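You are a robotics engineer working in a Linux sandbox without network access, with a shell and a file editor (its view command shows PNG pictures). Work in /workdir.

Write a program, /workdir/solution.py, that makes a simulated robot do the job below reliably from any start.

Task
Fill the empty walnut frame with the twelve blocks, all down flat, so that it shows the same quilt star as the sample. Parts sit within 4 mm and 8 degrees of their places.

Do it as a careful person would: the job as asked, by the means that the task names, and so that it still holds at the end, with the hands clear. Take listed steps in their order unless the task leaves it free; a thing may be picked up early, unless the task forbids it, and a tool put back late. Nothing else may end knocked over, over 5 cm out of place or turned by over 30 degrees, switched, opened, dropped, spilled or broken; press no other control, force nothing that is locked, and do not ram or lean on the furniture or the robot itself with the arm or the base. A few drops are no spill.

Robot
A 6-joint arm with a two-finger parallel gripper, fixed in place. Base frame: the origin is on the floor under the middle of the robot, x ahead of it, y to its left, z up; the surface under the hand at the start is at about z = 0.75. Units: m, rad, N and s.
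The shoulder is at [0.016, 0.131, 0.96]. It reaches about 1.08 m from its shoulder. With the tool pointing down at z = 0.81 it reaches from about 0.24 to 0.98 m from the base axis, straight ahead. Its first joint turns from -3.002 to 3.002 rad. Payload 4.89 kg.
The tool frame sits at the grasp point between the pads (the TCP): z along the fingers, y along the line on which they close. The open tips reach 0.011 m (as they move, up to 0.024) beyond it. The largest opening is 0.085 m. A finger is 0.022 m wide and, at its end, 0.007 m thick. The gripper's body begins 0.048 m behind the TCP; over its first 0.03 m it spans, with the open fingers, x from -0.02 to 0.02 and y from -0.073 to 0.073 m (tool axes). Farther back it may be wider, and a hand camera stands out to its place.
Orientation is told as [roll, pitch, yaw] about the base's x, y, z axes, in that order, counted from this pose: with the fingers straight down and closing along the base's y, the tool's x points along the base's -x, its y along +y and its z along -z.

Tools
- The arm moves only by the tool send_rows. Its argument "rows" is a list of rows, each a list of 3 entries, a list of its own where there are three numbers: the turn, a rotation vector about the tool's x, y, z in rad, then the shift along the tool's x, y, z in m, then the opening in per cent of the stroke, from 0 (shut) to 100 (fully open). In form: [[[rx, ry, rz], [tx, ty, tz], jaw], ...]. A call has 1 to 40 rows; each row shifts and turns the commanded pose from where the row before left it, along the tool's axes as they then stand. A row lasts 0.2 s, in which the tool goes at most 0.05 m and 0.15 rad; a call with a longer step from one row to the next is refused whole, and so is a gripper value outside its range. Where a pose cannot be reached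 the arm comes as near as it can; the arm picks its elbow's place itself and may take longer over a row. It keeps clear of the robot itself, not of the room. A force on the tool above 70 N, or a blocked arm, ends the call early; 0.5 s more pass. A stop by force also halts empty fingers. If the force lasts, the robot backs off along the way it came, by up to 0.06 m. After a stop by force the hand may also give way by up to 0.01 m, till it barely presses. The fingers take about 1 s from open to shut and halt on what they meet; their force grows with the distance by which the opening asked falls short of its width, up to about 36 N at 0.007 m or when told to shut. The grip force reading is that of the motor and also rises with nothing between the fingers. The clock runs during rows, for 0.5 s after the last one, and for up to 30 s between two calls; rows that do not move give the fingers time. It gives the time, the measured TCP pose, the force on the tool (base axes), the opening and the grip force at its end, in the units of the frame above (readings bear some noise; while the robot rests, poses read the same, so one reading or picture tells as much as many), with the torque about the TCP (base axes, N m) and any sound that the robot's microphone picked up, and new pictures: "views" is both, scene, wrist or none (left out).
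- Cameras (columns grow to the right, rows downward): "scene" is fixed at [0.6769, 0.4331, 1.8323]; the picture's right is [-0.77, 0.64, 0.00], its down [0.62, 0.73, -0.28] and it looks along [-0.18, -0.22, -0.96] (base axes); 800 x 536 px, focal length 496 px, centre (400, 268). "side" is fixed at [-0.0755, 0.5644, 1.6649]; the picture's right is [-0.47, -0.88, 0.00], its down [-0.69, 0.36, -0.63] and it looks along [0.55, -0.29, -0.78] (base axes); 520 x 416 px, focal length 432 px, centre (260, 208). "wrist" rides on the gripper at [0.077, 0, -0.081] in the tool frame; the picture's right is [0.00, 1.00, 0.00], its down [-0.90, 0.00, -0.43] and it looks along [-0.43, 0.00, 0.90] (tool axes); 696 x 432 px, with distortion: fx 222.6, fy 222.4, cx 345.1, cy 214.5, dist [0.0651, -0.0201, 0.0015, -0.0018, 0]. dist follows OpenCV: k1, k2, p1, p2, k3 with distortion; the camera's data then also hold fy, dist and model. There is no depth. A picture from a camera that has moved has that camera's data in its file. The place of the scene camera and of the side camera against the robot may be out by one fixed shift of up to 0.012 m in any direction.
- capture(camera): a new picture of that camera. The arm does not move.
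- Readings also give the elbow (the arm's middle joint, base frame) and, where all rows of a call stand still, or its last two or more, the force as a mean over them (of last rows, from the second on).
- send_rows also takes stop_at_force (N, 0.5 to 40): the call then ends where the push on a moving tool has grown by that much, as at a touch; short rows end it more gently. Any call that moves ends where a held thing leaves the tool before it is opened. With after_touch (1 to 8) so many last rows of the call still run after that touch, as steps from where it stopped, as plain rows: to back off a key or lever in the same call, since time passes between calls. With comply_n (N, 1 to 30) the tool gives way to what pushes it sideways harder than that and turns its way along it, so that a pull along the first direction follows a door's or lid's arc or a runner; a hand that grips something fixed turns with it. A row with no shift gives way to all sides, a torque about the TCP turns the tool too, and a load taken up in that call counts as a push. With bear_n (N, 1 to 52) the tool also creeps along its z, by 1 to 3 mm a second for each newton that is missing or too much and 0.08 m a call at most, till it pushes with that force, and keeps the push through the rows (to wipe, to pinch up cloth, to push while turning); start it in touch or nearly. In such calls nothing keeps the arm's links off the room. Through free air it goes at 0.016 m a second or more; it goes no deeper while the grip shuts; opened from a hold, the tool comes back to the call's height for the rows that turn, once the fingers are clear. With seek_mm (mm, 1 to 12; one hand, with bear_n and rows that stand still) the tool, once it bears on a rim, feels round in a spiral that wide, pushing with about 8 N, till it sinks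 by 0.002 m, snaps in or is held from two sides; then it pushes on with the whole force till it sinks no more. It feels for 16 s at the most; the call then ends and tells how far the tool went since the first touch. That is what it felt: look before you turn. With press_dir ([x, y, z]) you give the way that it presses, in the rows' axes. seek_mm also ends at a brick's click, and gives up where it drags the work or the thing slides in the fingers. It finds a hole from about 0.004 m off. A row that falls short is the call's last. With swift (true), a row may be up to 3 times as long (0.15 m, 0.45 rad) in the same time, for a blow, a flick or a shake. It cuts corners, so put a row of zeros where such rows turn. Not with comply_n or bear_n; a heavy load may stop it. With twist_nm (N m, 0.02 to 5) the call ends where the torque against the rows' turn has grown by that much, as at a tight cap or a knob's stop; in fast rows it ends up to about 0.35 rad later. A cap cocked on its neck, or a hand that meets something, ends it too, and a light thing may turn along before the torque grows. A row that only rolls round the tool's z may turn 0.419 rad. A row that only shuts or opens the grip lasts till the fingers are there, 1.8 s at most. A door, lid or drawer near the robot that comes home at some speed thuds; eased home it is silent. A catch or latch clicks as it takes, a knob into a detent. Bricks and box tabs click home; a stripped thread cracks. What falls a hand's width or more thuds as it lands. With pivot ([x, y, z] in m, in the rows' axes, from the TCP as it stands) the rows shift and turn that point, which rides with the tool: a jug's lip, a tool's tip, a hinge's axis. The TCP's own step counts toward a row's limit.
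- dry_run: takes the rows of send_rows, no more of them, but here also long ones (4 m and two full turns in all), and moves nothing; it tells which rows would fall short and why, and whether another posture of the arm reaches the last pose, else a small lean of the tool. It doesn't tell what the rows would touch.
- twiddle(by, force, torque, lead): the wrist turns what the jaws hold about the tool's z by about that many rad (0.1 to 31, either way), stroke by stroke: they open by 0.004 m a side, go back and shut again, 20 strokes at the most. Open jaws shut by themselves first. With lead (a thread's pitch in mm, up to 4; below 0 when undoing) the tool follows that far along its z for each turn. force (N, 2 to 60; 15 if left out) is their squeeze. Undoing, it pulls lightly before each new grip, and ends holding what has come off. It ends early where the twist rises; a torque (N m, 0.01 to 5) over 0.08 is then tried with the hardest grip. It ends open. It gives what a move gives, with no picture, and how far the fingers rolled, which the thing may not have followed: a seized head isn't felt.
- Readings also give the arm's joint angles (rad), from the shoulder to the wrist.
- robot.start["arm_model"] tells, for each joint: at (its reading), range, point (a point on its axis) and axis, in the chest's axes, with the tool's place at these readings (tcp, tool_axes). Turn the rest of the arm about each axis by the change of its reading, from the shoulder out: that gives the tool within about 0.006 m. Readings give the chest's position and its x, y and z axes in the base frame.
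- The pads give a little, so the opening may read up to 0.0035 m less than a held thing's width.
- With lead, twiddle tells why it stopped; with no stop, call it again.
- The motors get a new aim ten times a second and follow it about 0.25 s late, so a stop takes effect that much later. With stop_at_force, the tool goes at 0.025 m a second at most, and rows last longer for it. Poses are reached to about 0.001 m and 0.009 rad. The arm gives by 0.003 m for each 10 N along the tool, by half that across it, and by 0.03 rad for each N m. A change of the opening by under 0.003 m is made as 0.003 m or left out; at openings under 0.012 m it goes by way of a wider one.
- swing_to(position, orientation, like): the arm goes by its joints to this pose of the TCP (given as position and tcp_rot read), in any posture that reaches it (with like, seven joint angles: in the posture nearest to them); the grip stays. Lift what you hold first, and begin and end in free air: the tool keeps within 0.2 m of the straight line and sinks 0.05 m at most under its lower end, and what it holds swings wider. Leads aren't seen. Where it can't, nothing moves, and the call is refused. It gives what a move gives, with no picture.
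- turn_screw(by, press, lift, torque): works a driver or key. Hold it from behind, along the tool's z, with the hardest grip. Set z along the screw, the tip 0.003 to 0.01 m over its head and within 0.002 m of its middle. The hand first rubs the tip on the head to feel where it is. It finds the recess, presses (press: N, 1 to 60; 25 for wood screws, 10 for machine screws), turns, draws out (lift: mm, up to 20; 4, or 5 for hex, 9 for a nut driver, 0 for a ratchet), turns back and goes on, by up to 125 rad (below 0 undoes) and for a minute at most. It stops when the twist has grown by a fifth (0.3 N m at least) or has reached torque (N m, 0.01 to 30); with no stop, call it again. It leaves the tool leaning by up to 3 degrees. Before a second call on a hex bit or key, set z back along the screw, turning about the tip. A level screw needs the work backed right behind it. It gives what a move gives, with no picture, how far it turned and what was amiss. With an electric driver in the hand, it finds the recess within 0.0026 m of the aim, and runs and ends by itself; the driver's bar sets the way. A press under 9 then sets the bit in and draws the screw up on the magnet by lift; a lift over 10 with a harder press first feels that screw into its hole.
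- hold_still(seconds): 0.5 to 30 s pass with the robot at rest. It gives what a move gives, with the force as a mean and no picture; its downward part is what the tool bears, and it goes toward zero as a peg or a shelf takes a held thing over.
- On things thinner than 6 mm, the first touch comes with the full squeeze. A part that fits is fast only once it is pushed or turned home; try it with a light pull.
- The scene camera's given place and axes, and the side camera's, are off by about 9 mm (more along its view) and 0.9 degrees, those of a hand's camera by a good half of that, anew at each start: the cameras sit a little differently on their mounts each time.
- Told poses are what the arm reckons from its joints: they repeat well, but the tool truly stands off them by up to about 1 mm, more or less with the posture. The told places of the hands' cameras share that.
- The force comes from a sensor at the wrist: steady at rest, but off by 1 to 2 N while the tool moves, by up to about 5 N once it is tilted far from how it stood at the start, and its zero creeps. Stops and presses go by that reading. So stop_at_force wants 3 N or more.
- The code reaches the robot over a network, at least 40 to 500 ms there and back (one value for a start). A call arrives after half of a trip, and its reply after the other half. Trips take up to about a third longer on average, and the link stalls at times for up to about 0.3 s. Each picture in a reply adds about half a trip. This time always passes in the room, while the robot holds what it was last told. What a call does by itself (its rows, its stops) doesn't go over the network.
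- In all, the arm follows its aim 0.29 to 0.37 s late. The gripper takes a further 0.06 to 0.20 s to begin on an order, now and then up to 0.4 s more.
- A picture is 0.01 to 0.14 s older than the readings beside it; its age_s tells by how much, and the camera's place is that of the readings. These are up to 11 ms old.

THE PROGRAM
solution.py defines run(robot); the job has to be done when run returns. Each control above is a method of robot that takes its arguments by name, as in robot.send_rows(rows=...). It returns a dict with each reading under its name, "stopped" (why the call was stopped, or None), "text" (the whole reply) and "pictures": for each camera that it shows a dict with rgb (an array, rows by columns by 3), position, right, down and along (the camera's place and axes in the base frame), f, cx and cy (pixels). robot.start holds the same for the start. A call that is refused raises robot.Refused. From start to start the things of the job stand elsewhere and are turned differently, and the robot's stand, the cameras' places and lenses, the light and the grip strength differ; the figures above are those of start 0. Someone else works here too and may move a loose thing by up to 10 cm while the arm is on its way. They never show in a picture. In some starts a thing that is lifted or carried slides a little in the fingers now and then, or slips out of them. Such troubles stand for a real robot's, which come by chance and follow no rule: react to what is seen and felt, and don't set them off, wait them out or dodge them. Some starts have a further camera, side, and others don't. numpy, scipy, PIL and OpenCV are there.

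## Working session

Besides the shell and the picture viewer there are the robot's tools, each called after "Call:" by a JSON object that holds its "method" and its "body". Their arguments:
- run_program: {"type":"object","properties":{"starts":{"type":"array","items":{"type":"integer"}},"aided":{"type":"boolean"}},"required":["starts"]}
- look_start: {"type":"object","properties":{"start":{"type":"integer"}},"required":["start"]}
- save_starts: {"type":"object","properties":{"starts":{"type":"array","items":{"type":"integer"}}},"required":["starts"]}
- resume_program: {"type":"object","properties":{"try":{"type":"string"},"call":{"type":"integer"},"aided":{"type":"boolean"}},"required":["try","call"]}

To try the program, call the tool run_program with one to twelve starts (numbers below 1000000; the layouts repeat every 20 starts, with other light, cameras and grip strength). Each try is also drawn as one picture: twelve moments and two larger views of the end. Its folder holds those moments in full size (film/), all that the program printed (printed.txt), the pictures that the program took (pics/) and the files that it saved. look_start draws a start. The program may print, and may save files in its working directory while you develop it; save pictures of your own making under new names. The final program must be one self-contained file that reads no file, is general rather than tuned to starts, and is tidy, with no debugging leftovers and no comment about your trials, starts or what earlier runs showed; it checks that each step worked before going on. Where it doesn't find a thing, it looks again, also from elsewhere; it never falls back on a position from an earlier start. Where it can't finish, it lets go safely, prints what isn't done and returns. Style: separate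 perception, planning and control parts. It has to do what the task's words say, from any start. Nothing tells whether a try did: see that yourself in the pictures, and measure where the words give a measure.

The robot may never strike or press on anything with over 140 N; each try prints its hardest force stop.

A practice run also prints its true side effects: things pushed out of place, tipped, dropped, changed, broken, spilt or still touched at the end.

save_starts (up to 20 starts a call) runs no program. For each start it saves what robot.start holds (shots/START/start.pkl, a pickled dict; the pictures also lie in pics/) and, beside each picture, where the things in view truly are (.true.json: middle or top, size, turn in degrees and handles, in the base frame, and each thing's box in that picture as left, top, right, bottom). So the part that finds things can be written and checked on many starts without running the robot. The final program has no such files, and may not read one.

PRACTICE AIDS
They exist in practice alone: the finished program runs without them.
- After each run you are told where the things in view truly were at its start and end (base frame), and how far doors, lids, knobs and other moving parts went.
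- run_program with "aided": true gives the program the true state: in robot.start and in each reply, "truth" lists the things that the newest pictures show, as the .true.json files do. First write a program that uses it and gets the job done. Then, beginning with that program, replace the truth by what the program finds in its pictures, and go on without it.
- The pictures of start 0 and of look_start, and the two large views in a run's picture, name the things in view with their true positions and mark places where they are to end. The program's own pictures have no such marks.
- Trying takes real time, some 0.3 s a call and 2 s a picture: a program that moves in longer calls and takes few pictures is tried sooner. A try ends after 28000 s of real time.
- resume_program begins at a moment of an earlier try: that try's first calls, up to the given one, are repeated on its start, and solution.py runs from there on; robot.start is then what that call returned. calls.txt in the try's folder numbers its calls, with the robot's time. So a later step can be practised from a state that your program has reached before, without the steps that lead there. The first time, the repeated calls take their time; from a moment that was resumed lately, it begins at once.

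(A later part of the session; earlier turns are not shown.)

Call:
{"method": "run_program", "body": {"starts": [2,3,4,5,12,13,15,16,18,19,27,28], "aided": true}}

```text
start 2: the program ran to its end; ended at 45 s after 18 calls; force stops 0; side effects: none; picture: runs/004_start2/film.png
truly, at the start (base frame, m): walnut frame middle [0.747, 0.403, 0.76], turned 94.0 degrees; corner block middle [0.751, 0.559, 0.761], turned 10.0 degrees; star point block middle [0.618, 0.452, 0.761], turned 58.0 degrees; star point block middle [0.635, 0.083, 0.761], turned 5.0 degrees; corner block middle [0.588, 0.755, 0.761], turned -81.0 degrees; star point block middle [0.77, 0.224, 0.761], turned -171.0 degrees; star point block middle [0.746, 0.053, 0.761], turned -173.0 degrees; corner block middle [0.73, 0.145, 0.761], turned 27.0 degrees; star point block middle [0.618, 0.195, 0.761], turned 92.0 degrees; star point block middle [0.61, 0.606, 0.761], turned -115.0 degrees; corner block middle [0.644, 0.55, 0.761], turned -176.0 degrees; star point block middle [0.675, 0.635, 0.761], turned 42.0 degrees; star point block middle [0.816, 0.048, 0.761], turned -94.0 degrees; thank you stamp middle [0.86, -0.21, 0.783], turned -90.0 degrees; handmade stamp middle [0.92, -0.21, 0.783], turned -90.0 degrees
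truly, at the end (base frame, m): walnut frame middle [0.747, 0.403, 0.76], turned 94.0 degrees; corner block middle [0.751, 0.559, 0.761], turned 10.0 degrees; star point block middle [0.618, 0.452, 0.761], turned 58.0 degrees; star point block middle [0.635, 0.083, 0.761], turned 5.0 degrees; corner block middle [0.588, 0.755, 0.761], turned -81.0 degrees; star point block middle [0.77, 0.224, 0.761], turned -171.0 degrees; star point block middle [0.746, 0.053, 0.761], turned -173.0 degrees; corner block middle [0.73, 0.145, 0.761], turned 27.0 degrees; star point block middle [0.618, 0.195, 0.761], turned 92.0 degrees; star point block middle [0.61, 0.606, 0.761], turned -115.0 degrees; corner block middle [0.644, 0.55, 0.761], turned -176.0 degrees; star point block middle [0.675, 0.635, 0.761], turned 42.0 degrees; star point block middle [0.816, 0.048, 0.761], turned -94.0 degrees; badge back middle [0.87, 0.39, 0.753], turned -90.0 degrees; badge front middle [0.87, 0.47, 0.754], turned -90.0 degrees; plain card middle [0.9, 0.28, 0.75], turned -90.0 degrees
cal [-30.6 -15.3  -5.6] None
cal [-20.4  29.3 -16.8] None
survey [-150.    67.1    1.1] None
survey [-26.7  36.9 -17.8] None
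survey [ 23.3 -79.9 -25.1] None
 [ -3.2 -77.7 -20.9] None
close [  4.  -96.7 -17.4] None
 [ -3.2 -77.4 -20.7] None
 [ 124.2 -133.8  -39.2] None
close [ 132.9 -153.3  -36.5] None
 [ 125.1 -133.6  -39.1] None
 [ -10.1 -116.2  -18.1] None
close [  -8.1 -132.6  -14.5] None
 [ -10.3 -116.   -18.2] None

start 3: the program ran to its end; ended at 51 s after 18 calls; force stops 0; side effects: none; picture: runs/004_start3/film.png
truly, at the start (base frame, m): walnut frame middle [0.63, 0.28, 0.76], turned -90.0 degrees; corner block middle [0.568, 0.528, 0.761], turned 36.0 degrees; star point block middle [0.501, 0.294, 0.761], turned -179.0 degrees; star point block middle [0.614, 0.068, 0.761], turned 11.0 degrees; corner block middle [0.686, 0.422, 0.761], turned 173.0 degrees; star point block middle [0.702, 0.036, 0.762], turned 60.0 degrees; star point block middle [0.546, 0.062, 0.761], turned -69.0 degrees; corner block middle [0.596, 0.146, 0.761], turned 177.0 degrees; star point block middle [0.49, 0.127, 0.761], turned -3.0 degrees; star point block middle [0.576, 0.424, 0.761], turned -150.0 degrees; corner block middle [0.51, 0.473, 0.761], turned 90.0 degrees; star point block middle [0.698, 0.51, 0.761], turned 37.0 degrees; star point block middle [0.761, -0.11, 0.761], turned 105.0 degrees; thank you stamp middle [0.76, -0.31, 0.783], turned -90.0 degrees; handmade stamp middle [0.82, -0.31, 0.783], turned -90.0 degrees; roller embosser folder middle [0.85, -0.143, 0.8], turned to -0.0 degrees (shut 0.0, open 110.0)
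truly, at the end (base frame, m): walnut frame middle [0.63, 0.28, 0.76], turned -90.0 degrees; corner block middle [0.568, 0.528, 0.761], turned 36.0 degrees; star point block middle [0.501, 0.294, 0.761], turned -179.0 degrees; star point block middle [0.614, 0.068, 0.761], turned 11.0 degrees; corner block middle [0.686, 0.422, 0.761], turned 173.0 degrees; star point block middle [0.702, 0.036, 0.762], turned 60.0 degrees; star point block middle [0.546, 0.062, 0.761], turned -69.0 degrees; corner block middle [0.596, 0.146, 0.761], turned 177.0 degrees; star point block middle [0.49, 0.127, 0.761], turned -3.0 degrees; star point block middle [0.576, 0.424, 0.761], turned -150.0 degrees; corner block middle [0.51, 0.473, 0.761], turned 90.0 degrees; star point block middle [0.698, 0.51, 0.761], turned 37.0 degrees; star point block middle [0.761, -0.11, 0.761], turned 105.0 degrees; badge back middle [0.77, 0.29, 0.753], turned -90.0 degrees; badge front middle [0.77, 0.37, 0.754], turned -90.0 degrees; plain card middle [0.8, 0.18, 0.75], turned -90.0 degrees
truly, parts that move: roller embosser folder turns from 0 (shut) to 110 (open) degrees: -0 at the start, -0 to -0 on the way, -0 at the end; roller embosser plate slides from 0 (shut) to 250 (open) mm: 0 at the start, 0 to 0 on the way, 0 at the end
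 [-1.3 -0.6  1.7] None
close [-1.1 -0.2  1.4] None
 [-0.8 -0.4  1.2] None
 [-0.5  0.   1.5] None
close [-1.1 -0.   1.5] None
 [-1.3 -1.1  1.1] None

start 4: the program ran to its end; ended at 43 s after 18 calls; force stops 0; side effects: none; picture: runs/004_start4/film.png
truly, at the start (base frame, m): walnut frame middle [0.756, 0.412, 0.76], turned 94.0 degrees; corner block middle [0.788, 0.533, 0.761], turned 179.0 degrees; star point block middle [0.651, 0.672, 0.761], turned -13.0 degrees; star point block middle [0.806, 0.156, 0.761], turned 119.0 degrees; corner block middle [0.705, 0.579, 0.761], turned 7.0 degrees; star point block middle [0.714, 0.082, 0.761], turned 124.0 degrees; star point block middle [0.804, 0.264, 0.761], turned -116.0 degrees; corner block middle [0.68, 0.022, 0.761], turned -102.0 degrees; star point block middle [0.683, 0.262, 0.761], turned 44.0 degrees; star point block middle [0.786, 0.595, 0.761], turned 3.0 degrees; corner block middle [0.644, 0.581, 0.761], turned 124.0 degrees; star point block middle [0.712, 0.652, 0.761], turned 31.0 degrees; star point block middle [0.824, 0.027, 0.761], turned -122.0 degrees; thank you stamp middle [0.91, -0.21, 0.783], turned -90.0 degrees; gift tag middle [0.932, 0.155, 0.751], turned -90.0 degrees; roller embosser folder middle [1.0, -0.043, 0.8], turned to -0.0 degrees (shut 0.0, open 110.0)
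truly, at the end (base frame, m): walnut frame middle [0.707, 0.385, 0.76], turned 94.0 degrees; corner block middle [0.788, 0.533, 0.761], turned 179.0 degrees; star point block middle [0.651, 0.672, 0.761], turned -13.0 degrees; star point block middle [0.806, 0.156, 0.761], turned 119.0 degrees; corner block middle [0.705, 0.579, 0.761], turned 7.0 degrees; star point block middle [0.714, 0.082, 0.761], turned 124.0 degrees; star point block middle [0.804, 0.264, 0.761], turned -116.0 degrees; corner block middle [0.68, 0.022, 0.761], turned -102.0 degrees; star point block middle [0.683, 0.262, 0.761], turned 44.0 degrees; star point block middle [0.786, 0.595, 0.761], turned 3.0 degrees; corner block middle [0.644, 0.581, 0.761], turned 124.0 degrees; star point block middle [0.712, 0.652, 0.761], turned 31.0 degrees; star point block middle [0.824, 0.027, 0.761], turned -122.0 degrees; finished sample middle [0.746, 0.83, 0.827], turned -83.0 degrees; gift box lid middle [0.93, 0.595, 0.76], turned -90.0 degrees; wooden plaque middle [0.915, 0.715, 0.756], turned -90.0 degrees
truly, parts that move: roller embosser folder turns from 0 (shut) to 110 (open) degrees: -0 at the start, -0 to -0 on the way, -0 at the end
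cal [-36.2 -17.   -6. ] None
cal [-21.   34.6 -19.8] None
survey [-171.7   83.9   -1.3] None
survey [-28.4  43.8 -20.6] None
survey [ 18.8 -95.3 -27.4] None
 [ -34.4 -100.2  -16.6] None
close [ -29.  -123.   -11.9] None
 [-34.6 -99.7 -16.4] None
 [  1.  -65.2 -30.8] None
close [  8.3 -88.9 -26.8] None
 [  1.1 -65.4 -30.6] None
 [ 56.1 -51.3 -44.8] None
close [ 60.3 -74.  -39.8] None
 [ 56.6 -51.3 -44.2] None

start 5: the program ran to its end; ended at 49 s after 18 calls; force stops 0; side effects: none; picture: runs/004_start5/film.png
truly, at the start (base frame, m): walnut frame middle [0.729, 0.276, 0.76], turned -90.0 degrees; corner block middle [0.709, 0.451, 0.761], turned 76.0 degrees; star point block middle [0.662, 0.127, 0.761], turned 105.0 degrees; star point block middle [0.601, 0.237, 0.761], turned -25.0 degrees; corner block middle [0.656, 0.547, 0.761], turned 140.0 degrees; star point block middle [0.742, -0.058, 0.761], turned -32.0 degrees; star point block middle [0.757, 0.04, 0.761], turned -94.0 degrees; corner block middle [0.731, 0.129, 0.761], turned -144.0 degrees; star point block middle [0.795, 0.122, 0.761], turned -4.0 degrees; star point block middle [0.619, 0.485, 0.761], turned -174.0 degrees; corner block middle [0.755, 0.396, 0.761], turned -176.0 degrees; star point block middle [0.779, 0.602, 0.761], turned 19.0 degrees; star point block middle [0.694, 0.009, 0.761], turned 64.0 degrees; badge back middle [0.87, 0.29, 0.753], turned -90.0 degrees; plain card middle [0.9, 0.18, 0.75], turned -90.0 degrees
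truly, at the end (base frame, m): walnut frame middle [0.729, 0.276, 0.76], turned -90.0 degrees; corner block middle [0.709, 0.451, 0.761], turned 76.0 degrees; star point block middle [0.662, 0.127, 0.761], turned 105.0 degrees; star point block middle [0.601, 0.237, 0.761], turned -25.0 degrees; corner block middle [0.656, 0.547, 0.761], turned 140.0 degrees; star point block middle [0.742, -0.058, 0.761], turned -32.0 degrees; star point block middle [0.757, 0.04, 0.761], turned -94.0 degrees; corner block middle [0.731, 0.129, 0.761], turned -144.0 degrees; star point block middle [0.795, 0.122, 0.761], turned -4.0 degrees; star point block middle [0.619, 0.485, 0.761], turned -174.0 degrees; corner block middle [0.755, 0.396, 0.761], turned -176.0 degrees; star point block middle [0.779, 0.602, 0.761], turned 19.0 degrees; star point block middle [0.694, 0.009, 0.761], turned 64.0 degrees; gift tag middle [0.882, 0.055, 0.751], turned -90.0 degrees; plain card middle [0.9, 0.18, 0.75], turned -90.0 degrees; badge back middle [0.87, 0.29, 0.753], turned -90.0 degrees
truly, parts that move: roller embosser folder turns from 0 (shut) to 110 (open) degrees: -0 at the start, -0 to -0 on the way, -0 at the end; roller embosser plate slides from 0 (shut) to 250 (open) mm: 0 at the start, 0 to 0 on the way, 0 at the end
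cal [-4.3 -2.2  0.1] None
cal [-4.3  3.  -1.2] None
survey [-21.    3.8   1.3] None
survey [-5.4  3.6 -1.4] None
survey [ 5.7  3.8 -3.6] None
 [ 4.1  4.1 -2.9] None
close [ 4.9  1.8 -2.7] None
 [ 3.9  4.3 -2.9] None
 [ 9.1  6.8 -5.1] None
close [ 9.9  5.3 -4.2] None
 [ 9.8  7.1 -4.8] None
 [-13.6   7.   -1.1] None
close [-11.6   5.4  -0.7] None
 [-13.2   6.7  -1. ] None

start 12: the program ran to its end; ended at 47 s after 18 calls; force stops 0; side effects: none; picture: runs/004_start12/film.png
truly, at the start (base frame, m): walnut frame middle [0.63, 0.43, 0.76], turned -90.0 degrees; corner block middle [0.496, 0.412, 0.761], turned 168.0 degrees; star point block middle [0.588, 0.567, 0.761], turned 68.0 degrees; star point block middle [0.711, 0.228, 0.761], turned 118.0 degrees; corner block middle [0.532, 0.681, 0.761], turned -101.0 degrees; star point block middle [0.628, 0.231, 0.761], turned -24.0 degrees; star point block middle [0.533, 0.202, 0.761], turned -150.0 degrees; corner block middle [0.698, 0.302, 0.761], turned -101.0 degrees; star point block middle [0.512, 0.037, 0.761], turned -7.0 degrees; star point block middle [0.685, 0.596, 0.761], turned 53.0 degrees; corner block middle [0.508, 0.572, 0.761], turned 4.0 degrees; star point block middle [0.611, 0.688, 0.761], turned -50.0 degrees; star point block middle [0.555, 0.138, 0.761], turned -89.0 degrees
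truly, at the end (base frame, m): walnut frame middle [0.63, 0.43, 0.76], turned -90.0 degrees; corner block middle [0.496, 0.412, 0.761], turned 168.0 degrees; star point block middle [0.588, 0.567, 0.761], turned 68.0 degrees; star point block middle [0.711, 0.228, 0.761], turned 118.0 degrees; corner block middle [0.532, 0.681, 0.761], turned -101.0 degrees; star point block middle [0.628, 0.231, 0.761], turned -24.0 degrees; star point block middle [0.533, 0.202, 0.761], turned -150.0 degrees; corner block middle [0.698, 0.302, 0.761], turned -101.0 degrees; star point block middle [0.512, 0.037, 0.761], turned -7.0 degrees; star point block middle [0.685, 0.596, 0.761], turned 53.0 degrees; corner block middle [0.508, 0.572, 0.761], turned 4.0 degrees; star point block middle [0.611, 0.688, 0.761], turned -50.0 degrees; star point block middle [0.555, 0.138, 0.761], turned -89.0 degrees; badge front middle [0.77, 0.52, 0.754], turned -90.0 degrees; gift box lid middle [0.78, 0.645, 0.76], turned -90.0 degrees; badge back middle [0.77, 0.44, 0.753], turned -90.0 degrees
truly, parts that move: roller embosser folder turns from 0 (shut) to 110 (open) degrees: -0 at the start, -0 to -0 on the way, -0 at the end; roller embosser plate slides from 0 (shut) to 250 (open) mm: 0 at the start, 0 to 0 on the way, 0 at the end

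start 13: the program ran to its end; ended at 41 s after 18 calls; force stops 0; side effects: none; picture: runs/004_start13/film.png
truly, at the start (base frame, m): walnut frame middle [0.78, 0.31, 0.76], turned -1.0 degrees; corner block middle [0.837, 0.434, 0.761], turned -15.0 degrees; star point block middle [0.687, 0.478, 0.761], turned -167.0 degrees; star point block middle [0.802, 0.155, 0.761], turned -152.0 degrees; corner block middle [0.775, 0.609, 0.761], turned 173.0 degrees; star point block middle [0.892, -0.087, 0.761], turned -112.0 degrees; star point block middle [0.729, 0.157, 0.761], turned -161.0 degrees; corner block middle [0.694, 0.061, 0.761], turned -138.0 degrees; star point block middle [0.676, -0.013, 0.761], turned 1.0 degrees; star point block middle [0.643, 0.383, 0.761], turned 109.0 degrees; corner block middle [0.759, 0.482, 0.761], turned -71.0 degrees; star point block middle [0.789, 0.547, 0.761], turned -154.0 degrees; star point block middle [0.827, -0.082, 0.761], turned 152.0 degrees
truly, at the end (base frame, m): walnut frame middle [0.78, 0.31, 0.76], turned -1.0 degrees; corner block middle [0.837, 0.434, 0.761], turned -15.0 degrees; star point block middle [0.687, 0.478, 0.761], turned -167.0 degrees; star point block middle [0.802, 0.155, 0.761], turned -152.0 degrees; corner block middle [0.775, 0.609, 0.761], turned 173.0 degrees; star point block middle [0.892, -0.087, 0.761], turned -112.0 degrees; star point block middle [0.729, 0.157, 0.761], turned -161.0 degrees; corner block middle [0.694, 0.061, 0.761], turned -138.0 degrees; star point block middle [0.676, -0.013, 0.761], turned 1.0 degrees; star point block middle [0.643, 0.383, 0.761], turned 109.0 degrees; corner block middle [0.759, 0.482, 0.761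], turned -71.0 degrees; star point block middle [0.789, 0.547, 0.761], turned -154.0 degrees; star point block middle [0.827, -0.082, 0.761], turned 152.0 degrees; badge front middle [0.92, 0.37, 0.754], turned -90.0 degrees; badge back middle [0.92, 0.29, 0.753], turned -90.0 degrees; gift box lid middle [0.93, 0.495, 0.76], turned -90.0 degrees
cal [-30.4 -13.9  -3.8] None
cal [-20.2  27.9 -15.2] None
survey [-1.45e+02  6.16e+01  1.00e-01] None
survey [-26.6  35.3 -16.2] None
survey [ 37.5 -45.4 -25.8] None
 [ -7.1 -61.9 -13.6] None
close [ -2.6 -79.7 -10.5] None
 [ -7.6 -62.2 -13. ] None
 [  62.7 -145.5  -23. ] None
close [  67.7 -164.9  -19.1] None
 [  63.6 -145.7  -22.6] None
 [ 10.5 -87.8 -27.2] None
close [  19.1 -107.3  -23.8] None
 [ 10.6 -87.7 -27.2] None

start 15: the program ran to its end; ended at 48 s after 18 calls; force stops 0; side effects: none; picture: runs/004_start15/film.png
truly, at the start (base frame, m): walnut frame middle [0.63, 0.23, 0.76], turned -90.0 degrees; corner block middle [0.532, 0.402, 0.761], turned 19.0 degrees; star point block middle [0.612, 0.395, 0.761], turned 133.0 degrees; star point block middle [0.626, 0.042, 0.761], turned -99.0 degrees; corner block middle [0.601, 0.516, 0.761], turned -23.0 degrees; star point block middle [0.538, 0.06, 0.761], turned -9.0 degrees; star point block middle [0.559, -0.069, 0.761], turned -22.0 degrees; corner block middle [0.69, 0.01, 0.761], turned -138.0 degrees; star point block middle [0.59, -0.144, 0.761], turned -19.0 degrees; star point block middle [0.678, 0.407, 0.761], turned 158.0 degrees; corner block middle [0.482, 0.573, 0.761], turned -103.0 degrees; star point block middle [0.677, 0.51, 0.761], turned 165.0 degrees; star point block middle [0.509, 0.194, 0.761],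 turned -78.0 degrees; finished sample middle [0.618, 0.677, 0.827], turned -68.0 degrees; gift box lid middle [0.78, 0.445, 0.76], turned -90.0 degrees; badge front middle [0.77, 0.32, 0.754], turned -90.0 degrees
truly, at the end (base frame, m): walnut frame middle [0.63, 0.23, 0.76], turned -90.0 degrees; corner block middle [0.532, 0.402, 0.761], turned 19.0 degrees; star point block middle [0.612, 0.395, 0.761], turned 133.0 degrees; star point block middle [0.626, 0.042, 0.761], turned -99.0 degrees; corner block middle [0.601, 0.516, 0.761], turned -23.0 degrees; star point block middle [0.538, 0.06, 0.761], turned -9.0 degrees; star point block middle [0.559, -0.069, 0.761], turned -22.0 degrees; corner block middle [0.69, 0.01, 0.761], turned -138.0 degrees; star point block middle [0.59, -0.144, 0.761], turned -19.0 degrees; star point block middle [0.678, 0.407, 0.761], turned 158.0 degrees; corner block middle [0.482, 0.573, 0.761], turned -103.0 degrees; star point block middle [0.677, 0.51, 0.761], turned 165.0 degrees; star point block middle [0.509, 0.194, 0.761], turned -78.0 degrees; gift box lid middle [0.78, 0.445, 0.76], turned -90.0 degrees; badge front middle [0.77, 0.32, 0.754], turned -90.0 degrees; badge back middle [0.77, 0.24, 0.753], turned -90.0 degrees
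truly, parts that move: roller embosser folder turns from 0 (shut) to 110 (open) degrees: -0 at the start, -0 to -0 on the way, -0 at the end; roller embosser plate slides from 0 (shut) to 250 (open) mm: 0 at the start, 0 to 0 on the way, 0 at the end

start 16: the program ran to its end; ended at 43 s after 18 calls; force stops 0; side effects: none; picture: runs/004_start16/film.png
truly, at the start (base frame, m): walnut frame middle [0.73, 0.23, 0.76], turned -90.0 degrees; corner block middle [0.714, 0.349, 0.761], turned 171.0 degrees; star point block middle [0.592, 0.151, 0.761], turned 96.0 degrees; star point block middle [0.607, 0.084, 0.761], turned 21.0 degrees; corner block middle [0.678, 0.516, 0.761], turned 17.0 degrees; star point block middle [0.645, -0.039, 0.761], turned -120.0 degrees; star point block middle [0.706, -0.052, 0.762], turned 157.0 degrees; corner block middle [0.791, 0.057, 0.761], turned -151.0 degrees; star point block middle [0.706, -0.151, 0.761], turned -56.0 degrees; star point block middle [0.638, 0.357, 0.761], turned 163.0 degrees; corner block middle [0.726, 0.414, 0.761], turned 63.0 degrees; star point block middle [0.655, 0.456, 0.761], turned -60.0 degrees; star point block middle [0.814, -0.12, 0.761], turned -86.0 degrees; gift tag middle [0.761, -0.021, 0.751], turned -66.0 degrees
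truly, at the end (base frame, m): walnut frame middle [0.73, 0.23, 0.76], turned -90.0 degrees; corner block middle [0.714, 0.349, 0.761], turned 171.0 degrees; star point block middle [0.592, 0.151, 0.761], turned 96.0 degrees; star point block middle [0.607, 0.084, 0.761], turned 21.0 degrees; corner block middle [0.678, 0.516, 0.761], turned 17.0 degrees; star point block middle [0.645, -0.039, 0.761], turned -120.0 degrees; star point block middle [0.706, -0.052, 0.762], turned 157.0 degrees; corner block middle [0.791, 0.057, 0.761], turned -151.0 degrees; star point block middle [0.706, -0.151, 0.761], turned -56.0 degrees; star point block middle [0.638, 0.357, 0.761], turned 163.0 degrees; corner block middle [0.726, 0.414, 0.761], turned 63.0 degrees; star point block middle [0.655, 0.456, 0.761], turned -60.0 degrees; star point block middle [0.814, -0.12, 0.761], turned -86.0 degrees; gift tag middle [0.761, -0.021, 0.751], turned -66.0 degrees; badge back middle [0.87, 0.24, 0.753], turned -90.0 degrees; plain card middle [0.9, 0.13, 0.75], turned -90.0 degrees
truly, parts that move: roller embosser folder turns from 0 (shut) to 110 (open) degrees: -0 at the start, -0 to -0 on the way, -0 at the end; roller embosser plate slides from 0 (shut) to 250 (open) mm: 0 at the start, 0 to 0 on the way, 0 at the end
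close [ 0.2 -1.4  1. ] None

start 18: the program ran to its end; ended at 41 s after 18 calls; force stops 0; side effects: none; picture: runs/004_start18/film.png
truly, at the start (base frame, m): walnut frame middle [0.73, 0.38, 0.76], turned -90.0 degrees; corner block middle [0.608, 0.457, 0.761], turned 95.0 degrees; star point block middle [0.753, 0.609, 0.761], turned -78.0 degrees; star point block middle [0.679, 0.208, 0.761], turned 161.0 degrees; corner block middle [0.67, 0.541, 0.761], turned -112.0 degrees; star point block middle [0.599, 0.299, 0.761], turned 144.0 degrees; star point block middle [0.777, 0.118, 0.761], turned 47.0 degrees; corner block middle [0.636, 0.041, 0.761], turned 66.0 degrees; star point block middle [0.62, 0.235, 0.761], turned 14.0 degrees; star point block middle [0.63, 0.619, 0.761], turned 42.0 degrees; corner block middle [0.604, 0.392, 0.761], turned -115.0 degrees; star point block middle [0.685, 0.7, 0.761], turned -105.0 degrees; star point block middle [0.65, 0.123, 0.761], turned 120.0 degrees
truly, at the end (base frame, m): walnut frame middle [0.73, 0.38, 0.76], turned -90.0 degrees; corner block middle [0.608, 0.457, 0.761], turned 95.0 degrees; star point block middle [0.753, 0.609, 0.761], turned -78.0 degrees; star point block middle [0.679, 0.208, 0.761], turned 161.0 degrees; corner block middle [0.67, 0.541, 0.761], turned -112.0 degrees; star point block middle [0.599, 0.299, 0.761], turned 144.0 degrees; star point block middle [0.777, 0.118, 0.761], turned 47.0 degrees; corner block middle [0.636, 0.041, 0.761], turned 66.0 degrees; star point block middle [0.62, 0.235, 0.761], turned 14.0 degrees; star point block middle [0.63, 0.619, 0.761], turned 42.0 degrees; corner block middle [0.604, 0.392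, 0.761], turned -115.0 degrees; star point block middle [0.685, 0.7, 0.761], turned -105.0 degrees; star point block middle [0.65, 0.123, 0.761], turned 120.0 degrees; gift box lid middle [0.88, 0.595, 0.76], turned -90.0 degrees; badge front middle [0.87, 0.47, 0.754], turned -90.0 degrees; badge front middle [0.93, 0.47, 0.754], turned -90.0 degrees
truly, parts that move: roller embosser folder turns from 0 (shut) to 110 (open) degrees: -0 at the start, -0 to -0 on the way, -0 at the end
cal [0.1 0.3 1.4] None
cal [-19.7 -10.3  -2.7] None
cal [-15.4  19.7  -9.6] None
survey [-103.1   37.5    3.4] None
survey [-20.6  24.7 -10.4] None
survey [ 27.3 -39.9 -18.5] None
 [ -8.    0.4 -21.1] None
close [ -2.  -11.7 -19.5] None
 [ -8.3   0.8 -21.3] None
 [ 14.2 -21.3 -19.6] None
close [ 16.6 -33.1 -17.8] None
 [ 14.2 -21.4 -20.3] None
 [ 17.1 -53.8 -17.6] None
close [ 23.6 -67.8 -15.6] None
 [ 16.4 -54.5 -17.6] None

start 19: the program ran to its end; ended at 44 s after 18 calls; force stops 0; side effects: none; picture: runs/004_start19/film.png
truly, at the start (base frame, m): walnut frame middle [0.628, 0.242, 0.76], turned -84.0 degrees; corner block middle [0.546, 0.478, 0.761], turned -107.0 degrees; star point block middle [0.567, 0.369, 0.761], turned 107.0 degrees; star point block middle [0.522, 0.06, 0.761], turned 107.0 degrees; corner block middle [0.502, 0.347, 0.761], turned -172.0 degrees; star point block middle [0.528, -0.008, 0.761], turned -152.0 degrees; star point block middle [0.598, 0.068, 0.761], turned -34.0 degrees; corner block middle [0.569, -0.07, 0.761], turned 131.0 degrees; star point block middle [0.655, -0.128, 0.761], turned 50.0 degrees; star point block middle [0.493, 0.537, 0.761], turned 3.0 degrees; corner block middle [0.666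, 0.535, 0.761], turned 21.0 degrees; star point block middle [0.622, 0.475, 0.761], turned -87.0 degrees; star point block middle [0.484, 0.192, 0.761], turned -165.0 degrees; finished sample middle [0.578, 0.677, 0.827], turned -64.0 degrees
truly, at the end (base frame, m): walnut frame middle [0.628, 0.242, 0.76], turned -84.0 degrees; corner block middle [0.546, 0.478, 0.761], turned -107.0 degrees; star point block middle [0.567, 0.369, 0.761], turned 107.0 degrees; star point block middle [0.522, 0.06, 0.761], turned 107.0 degrees; corner block middle [0.502, 0.347, 0.761], turned -172.0 degrees; star point block middle [0.528, -0.008, 0.761], turned -152.0 degrees; star point block middle [0.598, 0.068, 0.761], turned -34.0 degrees; corner block middle [0.569, -0.07, 0.761], turned 131.0 degrees; star point block middle [0.655, -0.128, 0.761], turned 50.0 degrees; star point block middle [0.493, 0.537, 0.761], turned 3.0 degrees; corner block middle [0.666, 0.535, 0.761], turned 21.0 degrees; star point block middle [0.622, 0.475, 0.761], turned -87.0 degrees; star point block middle [0.484, 0.192, 0.761], turned -165.0 degrees; badge front middle [0.77, 0.37, 0.754], turned -90.0 degrees; badge back middle [0.77, 0.29, 0.753], turned -90.0 degrees; gift box lid middle [0.78, 0.495, 0.76], turned -90.0 degrees
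truly, parts that move: roller embosser folder turns from 0 (shut) to 110 (open) degrees: -0 at the start, -0 to -0 on the way, -0 at the end; roller embosser plate slides from 0 (shut) to 250 (open) mm: 0 at the start, 0 to 0 on the way, 0 at the end

start 27: the program ran to its end; ended at 45 s after 18 calls; force stops 0; side effects: none; picture: runs/004_start27/film.png
truly, at the start (base frame, m): walnut frame middle [0.734, 0.355, 0.76], turned -90.0 degrees; corner block middle [0.716, 0.191, 0.761], turned -118.0 degrees; star point block middle [0.764, 0.553, 0.761], turned -117.0 degrees; star point block middle [0.605, 0.334, 0.761], turned -43.0 degrees; corner block middle [0.618, 0.526, 0.761], turned 168.0 degrees; star point block middle [0.805, -0.056, 0.761], turned -93.0 degrees; star point block middle [0.787, 0.084, 0.761], turned 64.0 degrees; corner block middle [0.645, 0.127, 0.761], turned 84.0 degrees; star point block middle [0.868, 0.034, 0.761], turned -108.0 degrees; star point block middle [0.679, 0.483, 0.761], turned -60.0 degrees; corner block middle [0.582, 0.429, 0.761], turned -18.0 degrees; star point block middle [0.711, 0.615, 0.761], turned -26.0 degrees; star point block middle [0.741, -0.032, 0.761], turned -76.0 degrees; gift tag middle [0.882, 0.105, 0.751], turned -90.0 degrees
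truly, at the end (base frame, m): walnut frame middle [0.734, 0.355, 0.76], turned -90.0 degrees; corner block middle [0.716, 0.191, 0.761], turned -118.0 degrees; star point block middle [0.764, 0.553, 0.761], turned -117.0 degrees; star point block middle [0.605, 0.334, 0.761], turned -43.0 degrees; corner block middle [0.618, 0.526, 0.761], turned 168.0 degrees; star point block middle [0.805, -0.056, 0.761], turned -93.0 degrees; star point block middle [0.787, 0.084, 0.761], turned 64.0 degrees; corner block middle [0.645, 0.127, 0.761], turned 84.0 degrees; star point block middle [0.868, 0.034, 0.761], turned -108.0 degrees; star point block middle [0.679, 0.483, 0.761], turned -60.0 degrees; corner block middle [0.582, 0.429, 0.761], turned -18.0 degrees; star point block middle [0.711, 0.615, 0.761], turned -26.0 degrees; star point block middle [0.741, -0.032, 0.761], turned -76.0 degrees; gift box lid middle [0.88, 0.545, 0.76], turned -90.0 degrees; badge front middle [0.87, 0.42, 0.754], turned -90.0 degrees; wooden plaque middle [0.865, 0.665, 0.756], turned -90.0 degrees
cal [ 0.  -0.2  1.4] None
cal [-18.5  -8.   -1.1] None
cal [-14.8  16.7  -8.5] None
survey [-88.3  29.3   2.5] None
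survey [-19.6  20.5  -8.4] None
survey [ 25.6 -16.8 -16. ] None
 [-66.   -1.6  -3.4] None
close [-63.4 -10.4  -1.6] None
 [-66.4  -1.7  -3.5] None
 [ 18.8  12.1 -21.1] None
close [ 22.9   2.5 -19.7] None
 [ 19.1  12.3 -21.4] None
 [ 20.7 -24.3 -12.9] None
close [ 23.9 -33.1 -11.1] None
 [ 20.2 -24.5 -13.1] None

start 28: the program ran to its end; ended at 42 s after 18 calls; force stops 0; side effects: none; picture: runs/004_start28/film.png
truly, at the start (base frame, m): walnut frame middle [0.73, 0.38, 0.76], turned -90.0 degrees; corner block middle [0.742, 0.546, 0.761], turned 71.0 degrees; star point block middle [0.64, 0.524, 0.761], turned 36.0 degrees; star point block middle [0.814, 0.086, 0.761], turned -45.0 degrees; corner block middle [0.589, 0.326, 0.761], turned 155.0 degrees; star point block middle [0.621, 0.181, 0.761], turned 132.0 degrees; star point block middle [0.64, -0.026, 0.761], turned -19.0 degrees; corner block middle [0.626, 0.047, 0.761], turned -67.0 degrees; star point block middle [0.685, 0.172, 0.761], turned 60.0 degrees; star point block middle [0.681, 0.619, 0.761], turned 34.0 degrees; corner block middle [0.761, 0.703, 0.761], turned 9.0 degrees; star point block middle [0.61, 0.385, 0.761], turned -8.0 degrees; star point block middle [0.79, 0.226, 0.761], turned -113.0 degrees
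truly, at the end (base frame, m): walnut frame middle [0.73, 0.38, 0.76], turned -90.0 degrees; corner block middle [0.742, 0.546, 0.761], turned 71.0 degrees; star point block middle [0.64, 0.524, 0.761], turned 36.0 degrees; star point block middle [0.814, 0.086, 0.761], turned -45.0 degrees; corner block middle [0.589, 0.326, 0.761], turned 155.0 degrees; star point block middle [0.621, 0.181, 0.761], turned 132.0 degrees; star point block middle [0.64, -0.026, 0.761], turned -19.0 degrees; corner block middle [0.626, 0.047, 0.761], turned -67.0 degrees; star point block middle [0.685, 0.172, 0.761], turned 60.0 degrees; star point block middle [0.681, 0.619, 0.761], turned 34.0 degrees; corner block middle [0.761, 0.703, 0.761], turned 9.0 degrees; star point block middle [0.61, 0.385, 0.761], turned -8.0 degrees; star point block middle [0.79, 0.226, 0.761], turned -113.0 degrees; badge front middle [0.87, 0.47, 0.754], turned -90.0 degrees; gift box lid middle [0.88, 0.595, 0.76], turned -90.0 degrees; badge back middle [0.87, 0.39, 0.753], turned -90.0 degrees
truly, parts that move: roller embosser folder turns from 0 (shut) to 110 (open) degrees: -0 at the start, -0 to -0 on the way, -0 at the end
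cal [-1.3  0.9 -0.3] None
cal [-20.8  -9.   -3.2] None
cal [-16.5  20.7  -9.7] None
survey [-102.7   37.2    3.2] None
survey [-21.4  25.  -10.2] None
survey [ 25.9 -37.5 -17.9] None
 [ 10.9 -40.1 -14.9] None
close [ 13.8 -52.3 -12.9] None
 [ 10.4 -40.3 -14.7] None
 [-46.2  12.8 -16.4] None
close [-43.2   2.1 -14.4] None
 [-46.3  12.9 -16.4] None
 [  8.9 -10.1 -21.6] None
close [ 17.8 -21.9 -20.5] None
 [  9.   -9.9 -21.1] None
```

```bash
cd /workdir; cat > dev/common.py <<'E'
import pickle, numpy as np, cv2, glob, json, sys
sys.path.insert(0,'/workdir')
def load(s,run='004'): return pickle.load(open(f'/workdir/runs/{run}_start{s}/log.pkl','rb'))
def pics(s,tags=None,run='004'): return [(t,l) for t,l,_,_ in load(s,run) if 'wrist' in l.get('pictures',{}) and (tags is None or t in tags)]
def grid(L,n,name='c',scale=1):
    L=[cv2.resize(x,None,fx=scale,fy=scale,interpolation=cv2.INTER_CUBIC if scale>1 else cv2.INTER_AREA) if scale!=1 else x for x in L]
    h=max(x.shape[0] for x in L);w=max(x.shape[1] for x in L)
    L=[np.pad(x if x.ndim==3 else np.dstack([x]*3),((0,h-x.shape[0]),(0,w-x.shape[1]),(0,0))) for x in L]
    while len(L)%n: L.append(np.zeros_like(L[0]))
    cv2.imwrite(f'/workdir/dev/{name}.png',np.vstack([np.hstack(L[i:i+n]) for i in range(0,len(L),n)])[...,::-1])
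E
python3 - <<'E'
import sys; sys.path.insert(0,'/workdir/dev')
from common import *
g=lambda s,i: pics(s,['survey'])[i][1]['pictures']['wrist']['rgb']
grid([g(3,0),g(3,2),g(28,2),g(18,1),g(12,1),g(5,0)],2)
E
```

```text
(no output)
```

View /workdir/dev/c.png

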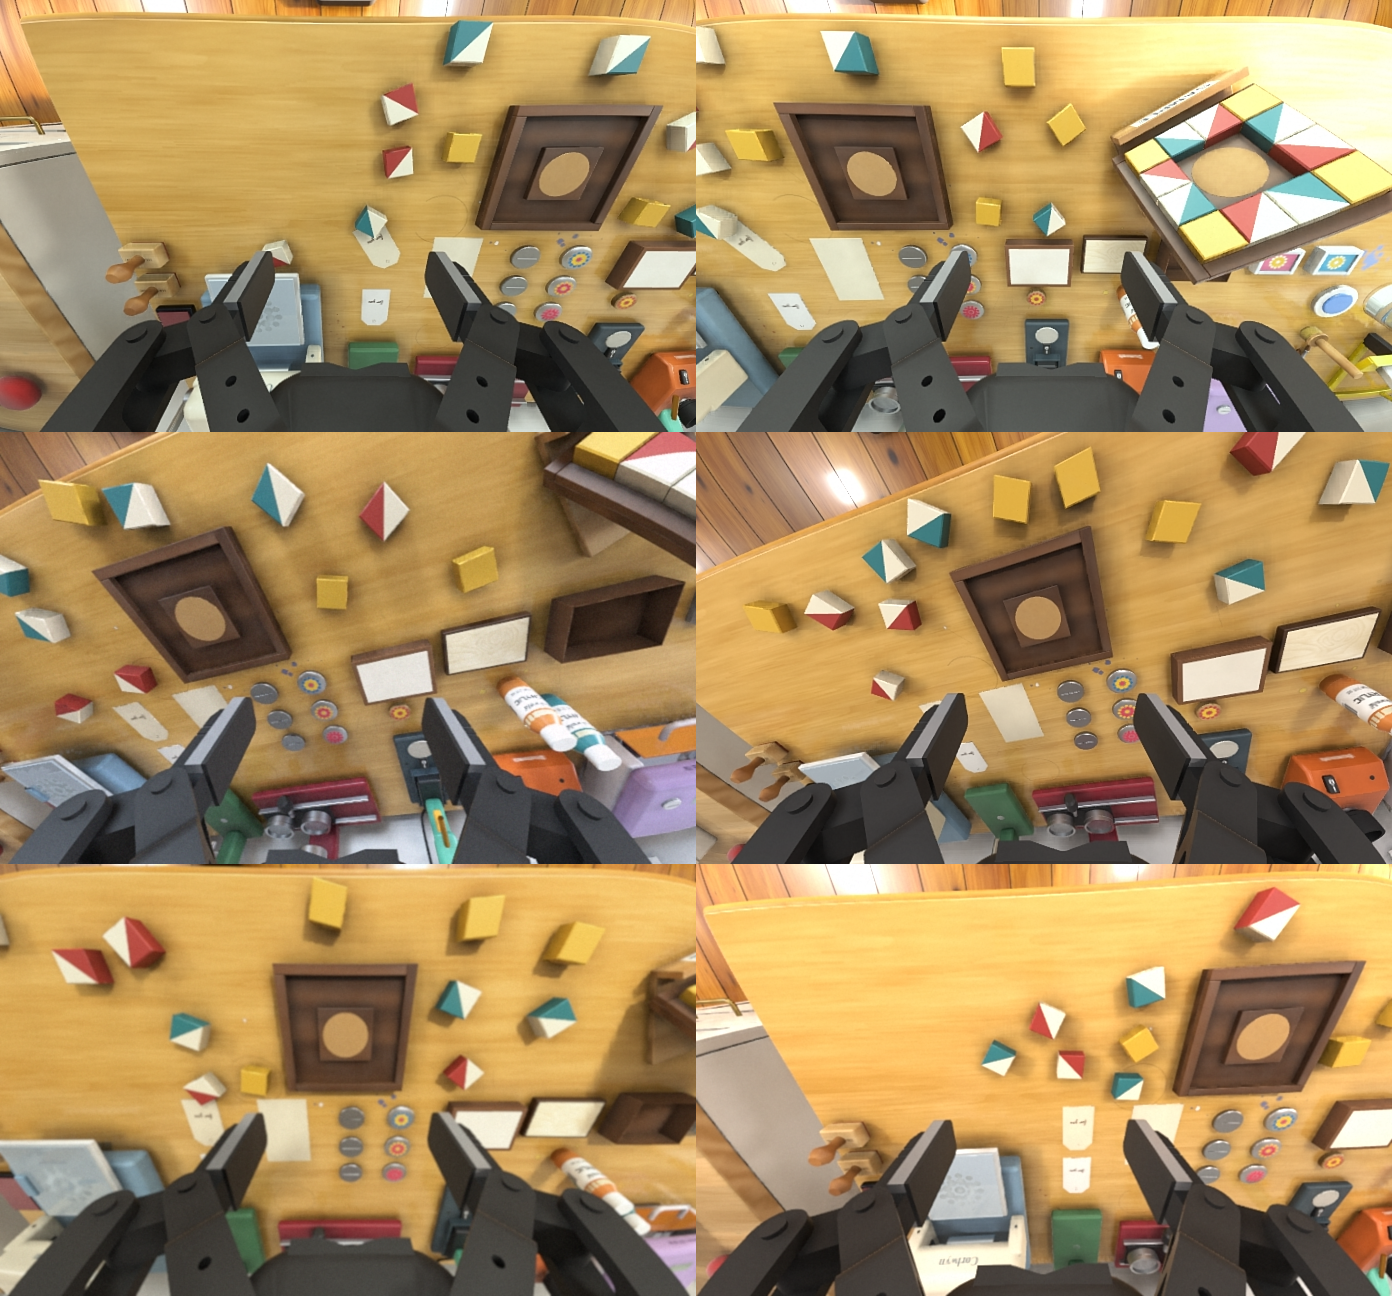

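```bash
cd /workdir; cat > dev/col.py <<'E'
from common import *
import matplotlib
E
python3 -c "import matplotlib" ; python3 -c "import sklearn"; python3 -c "import numba"; cat > dev/col.py <<'E'
from common import *
def lin(a): return ((a.astype(np.float32)+4)/259)**2.2
out=[]
for s,i in ((3,2),(28,2),(18,1),(12,1),(5,0),(15,1)):
    rgb=pics(s,['survey'])[i][1]['pictures']['wrist']['rgb']
    L=np.log(cv2.GaussianBlur(rgb.astype(np.float32),(0,0),1.0)+4)
    yb=(L[...,0]+L[...,1])/2-L[...,2]; rg=L[...,0]-L[...,1]
    med=np.median(yb[:260]); 
    out.append(np.clip((yb/med-0.5)*200,0,255).astype(np.uint8)[:330])
    print(s,med,np.median(rg[:260]),np.median(rgb[:260].reshape(-1,3),0))
grid(out,2)
E
cd dev; python3 col.py
```

```text
3 0.50595784 0.19669747 [219. 177. 102.]
28 0.6277659 0.23601699 [173. 135.  79.]
18 0.6910229 0.25423932 [200. 154.  86.]
12 0.7455263 0.24813461 [216. 168.  87.]
5 0.68886685 0.2323308 [253. 195. 108.]
15 0.70053077 0.20670533 [191. 155.  82.]Traceback (most recent call last):
  File "<string>", line 1, in <module>
    import matplotlib
ModuleNotFoundError: No module named 'matplotlib'
Traceback (most recent call last):
  File "<string>", line 1, in <module>
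    import sklearn
ModuleNotFoundError: No module named 'sklearn'
Traceback (most recent call last):
  File "<string>", line 1, in <module>
    import numba
ModuleNotFoundError: No module named 'numba'
```

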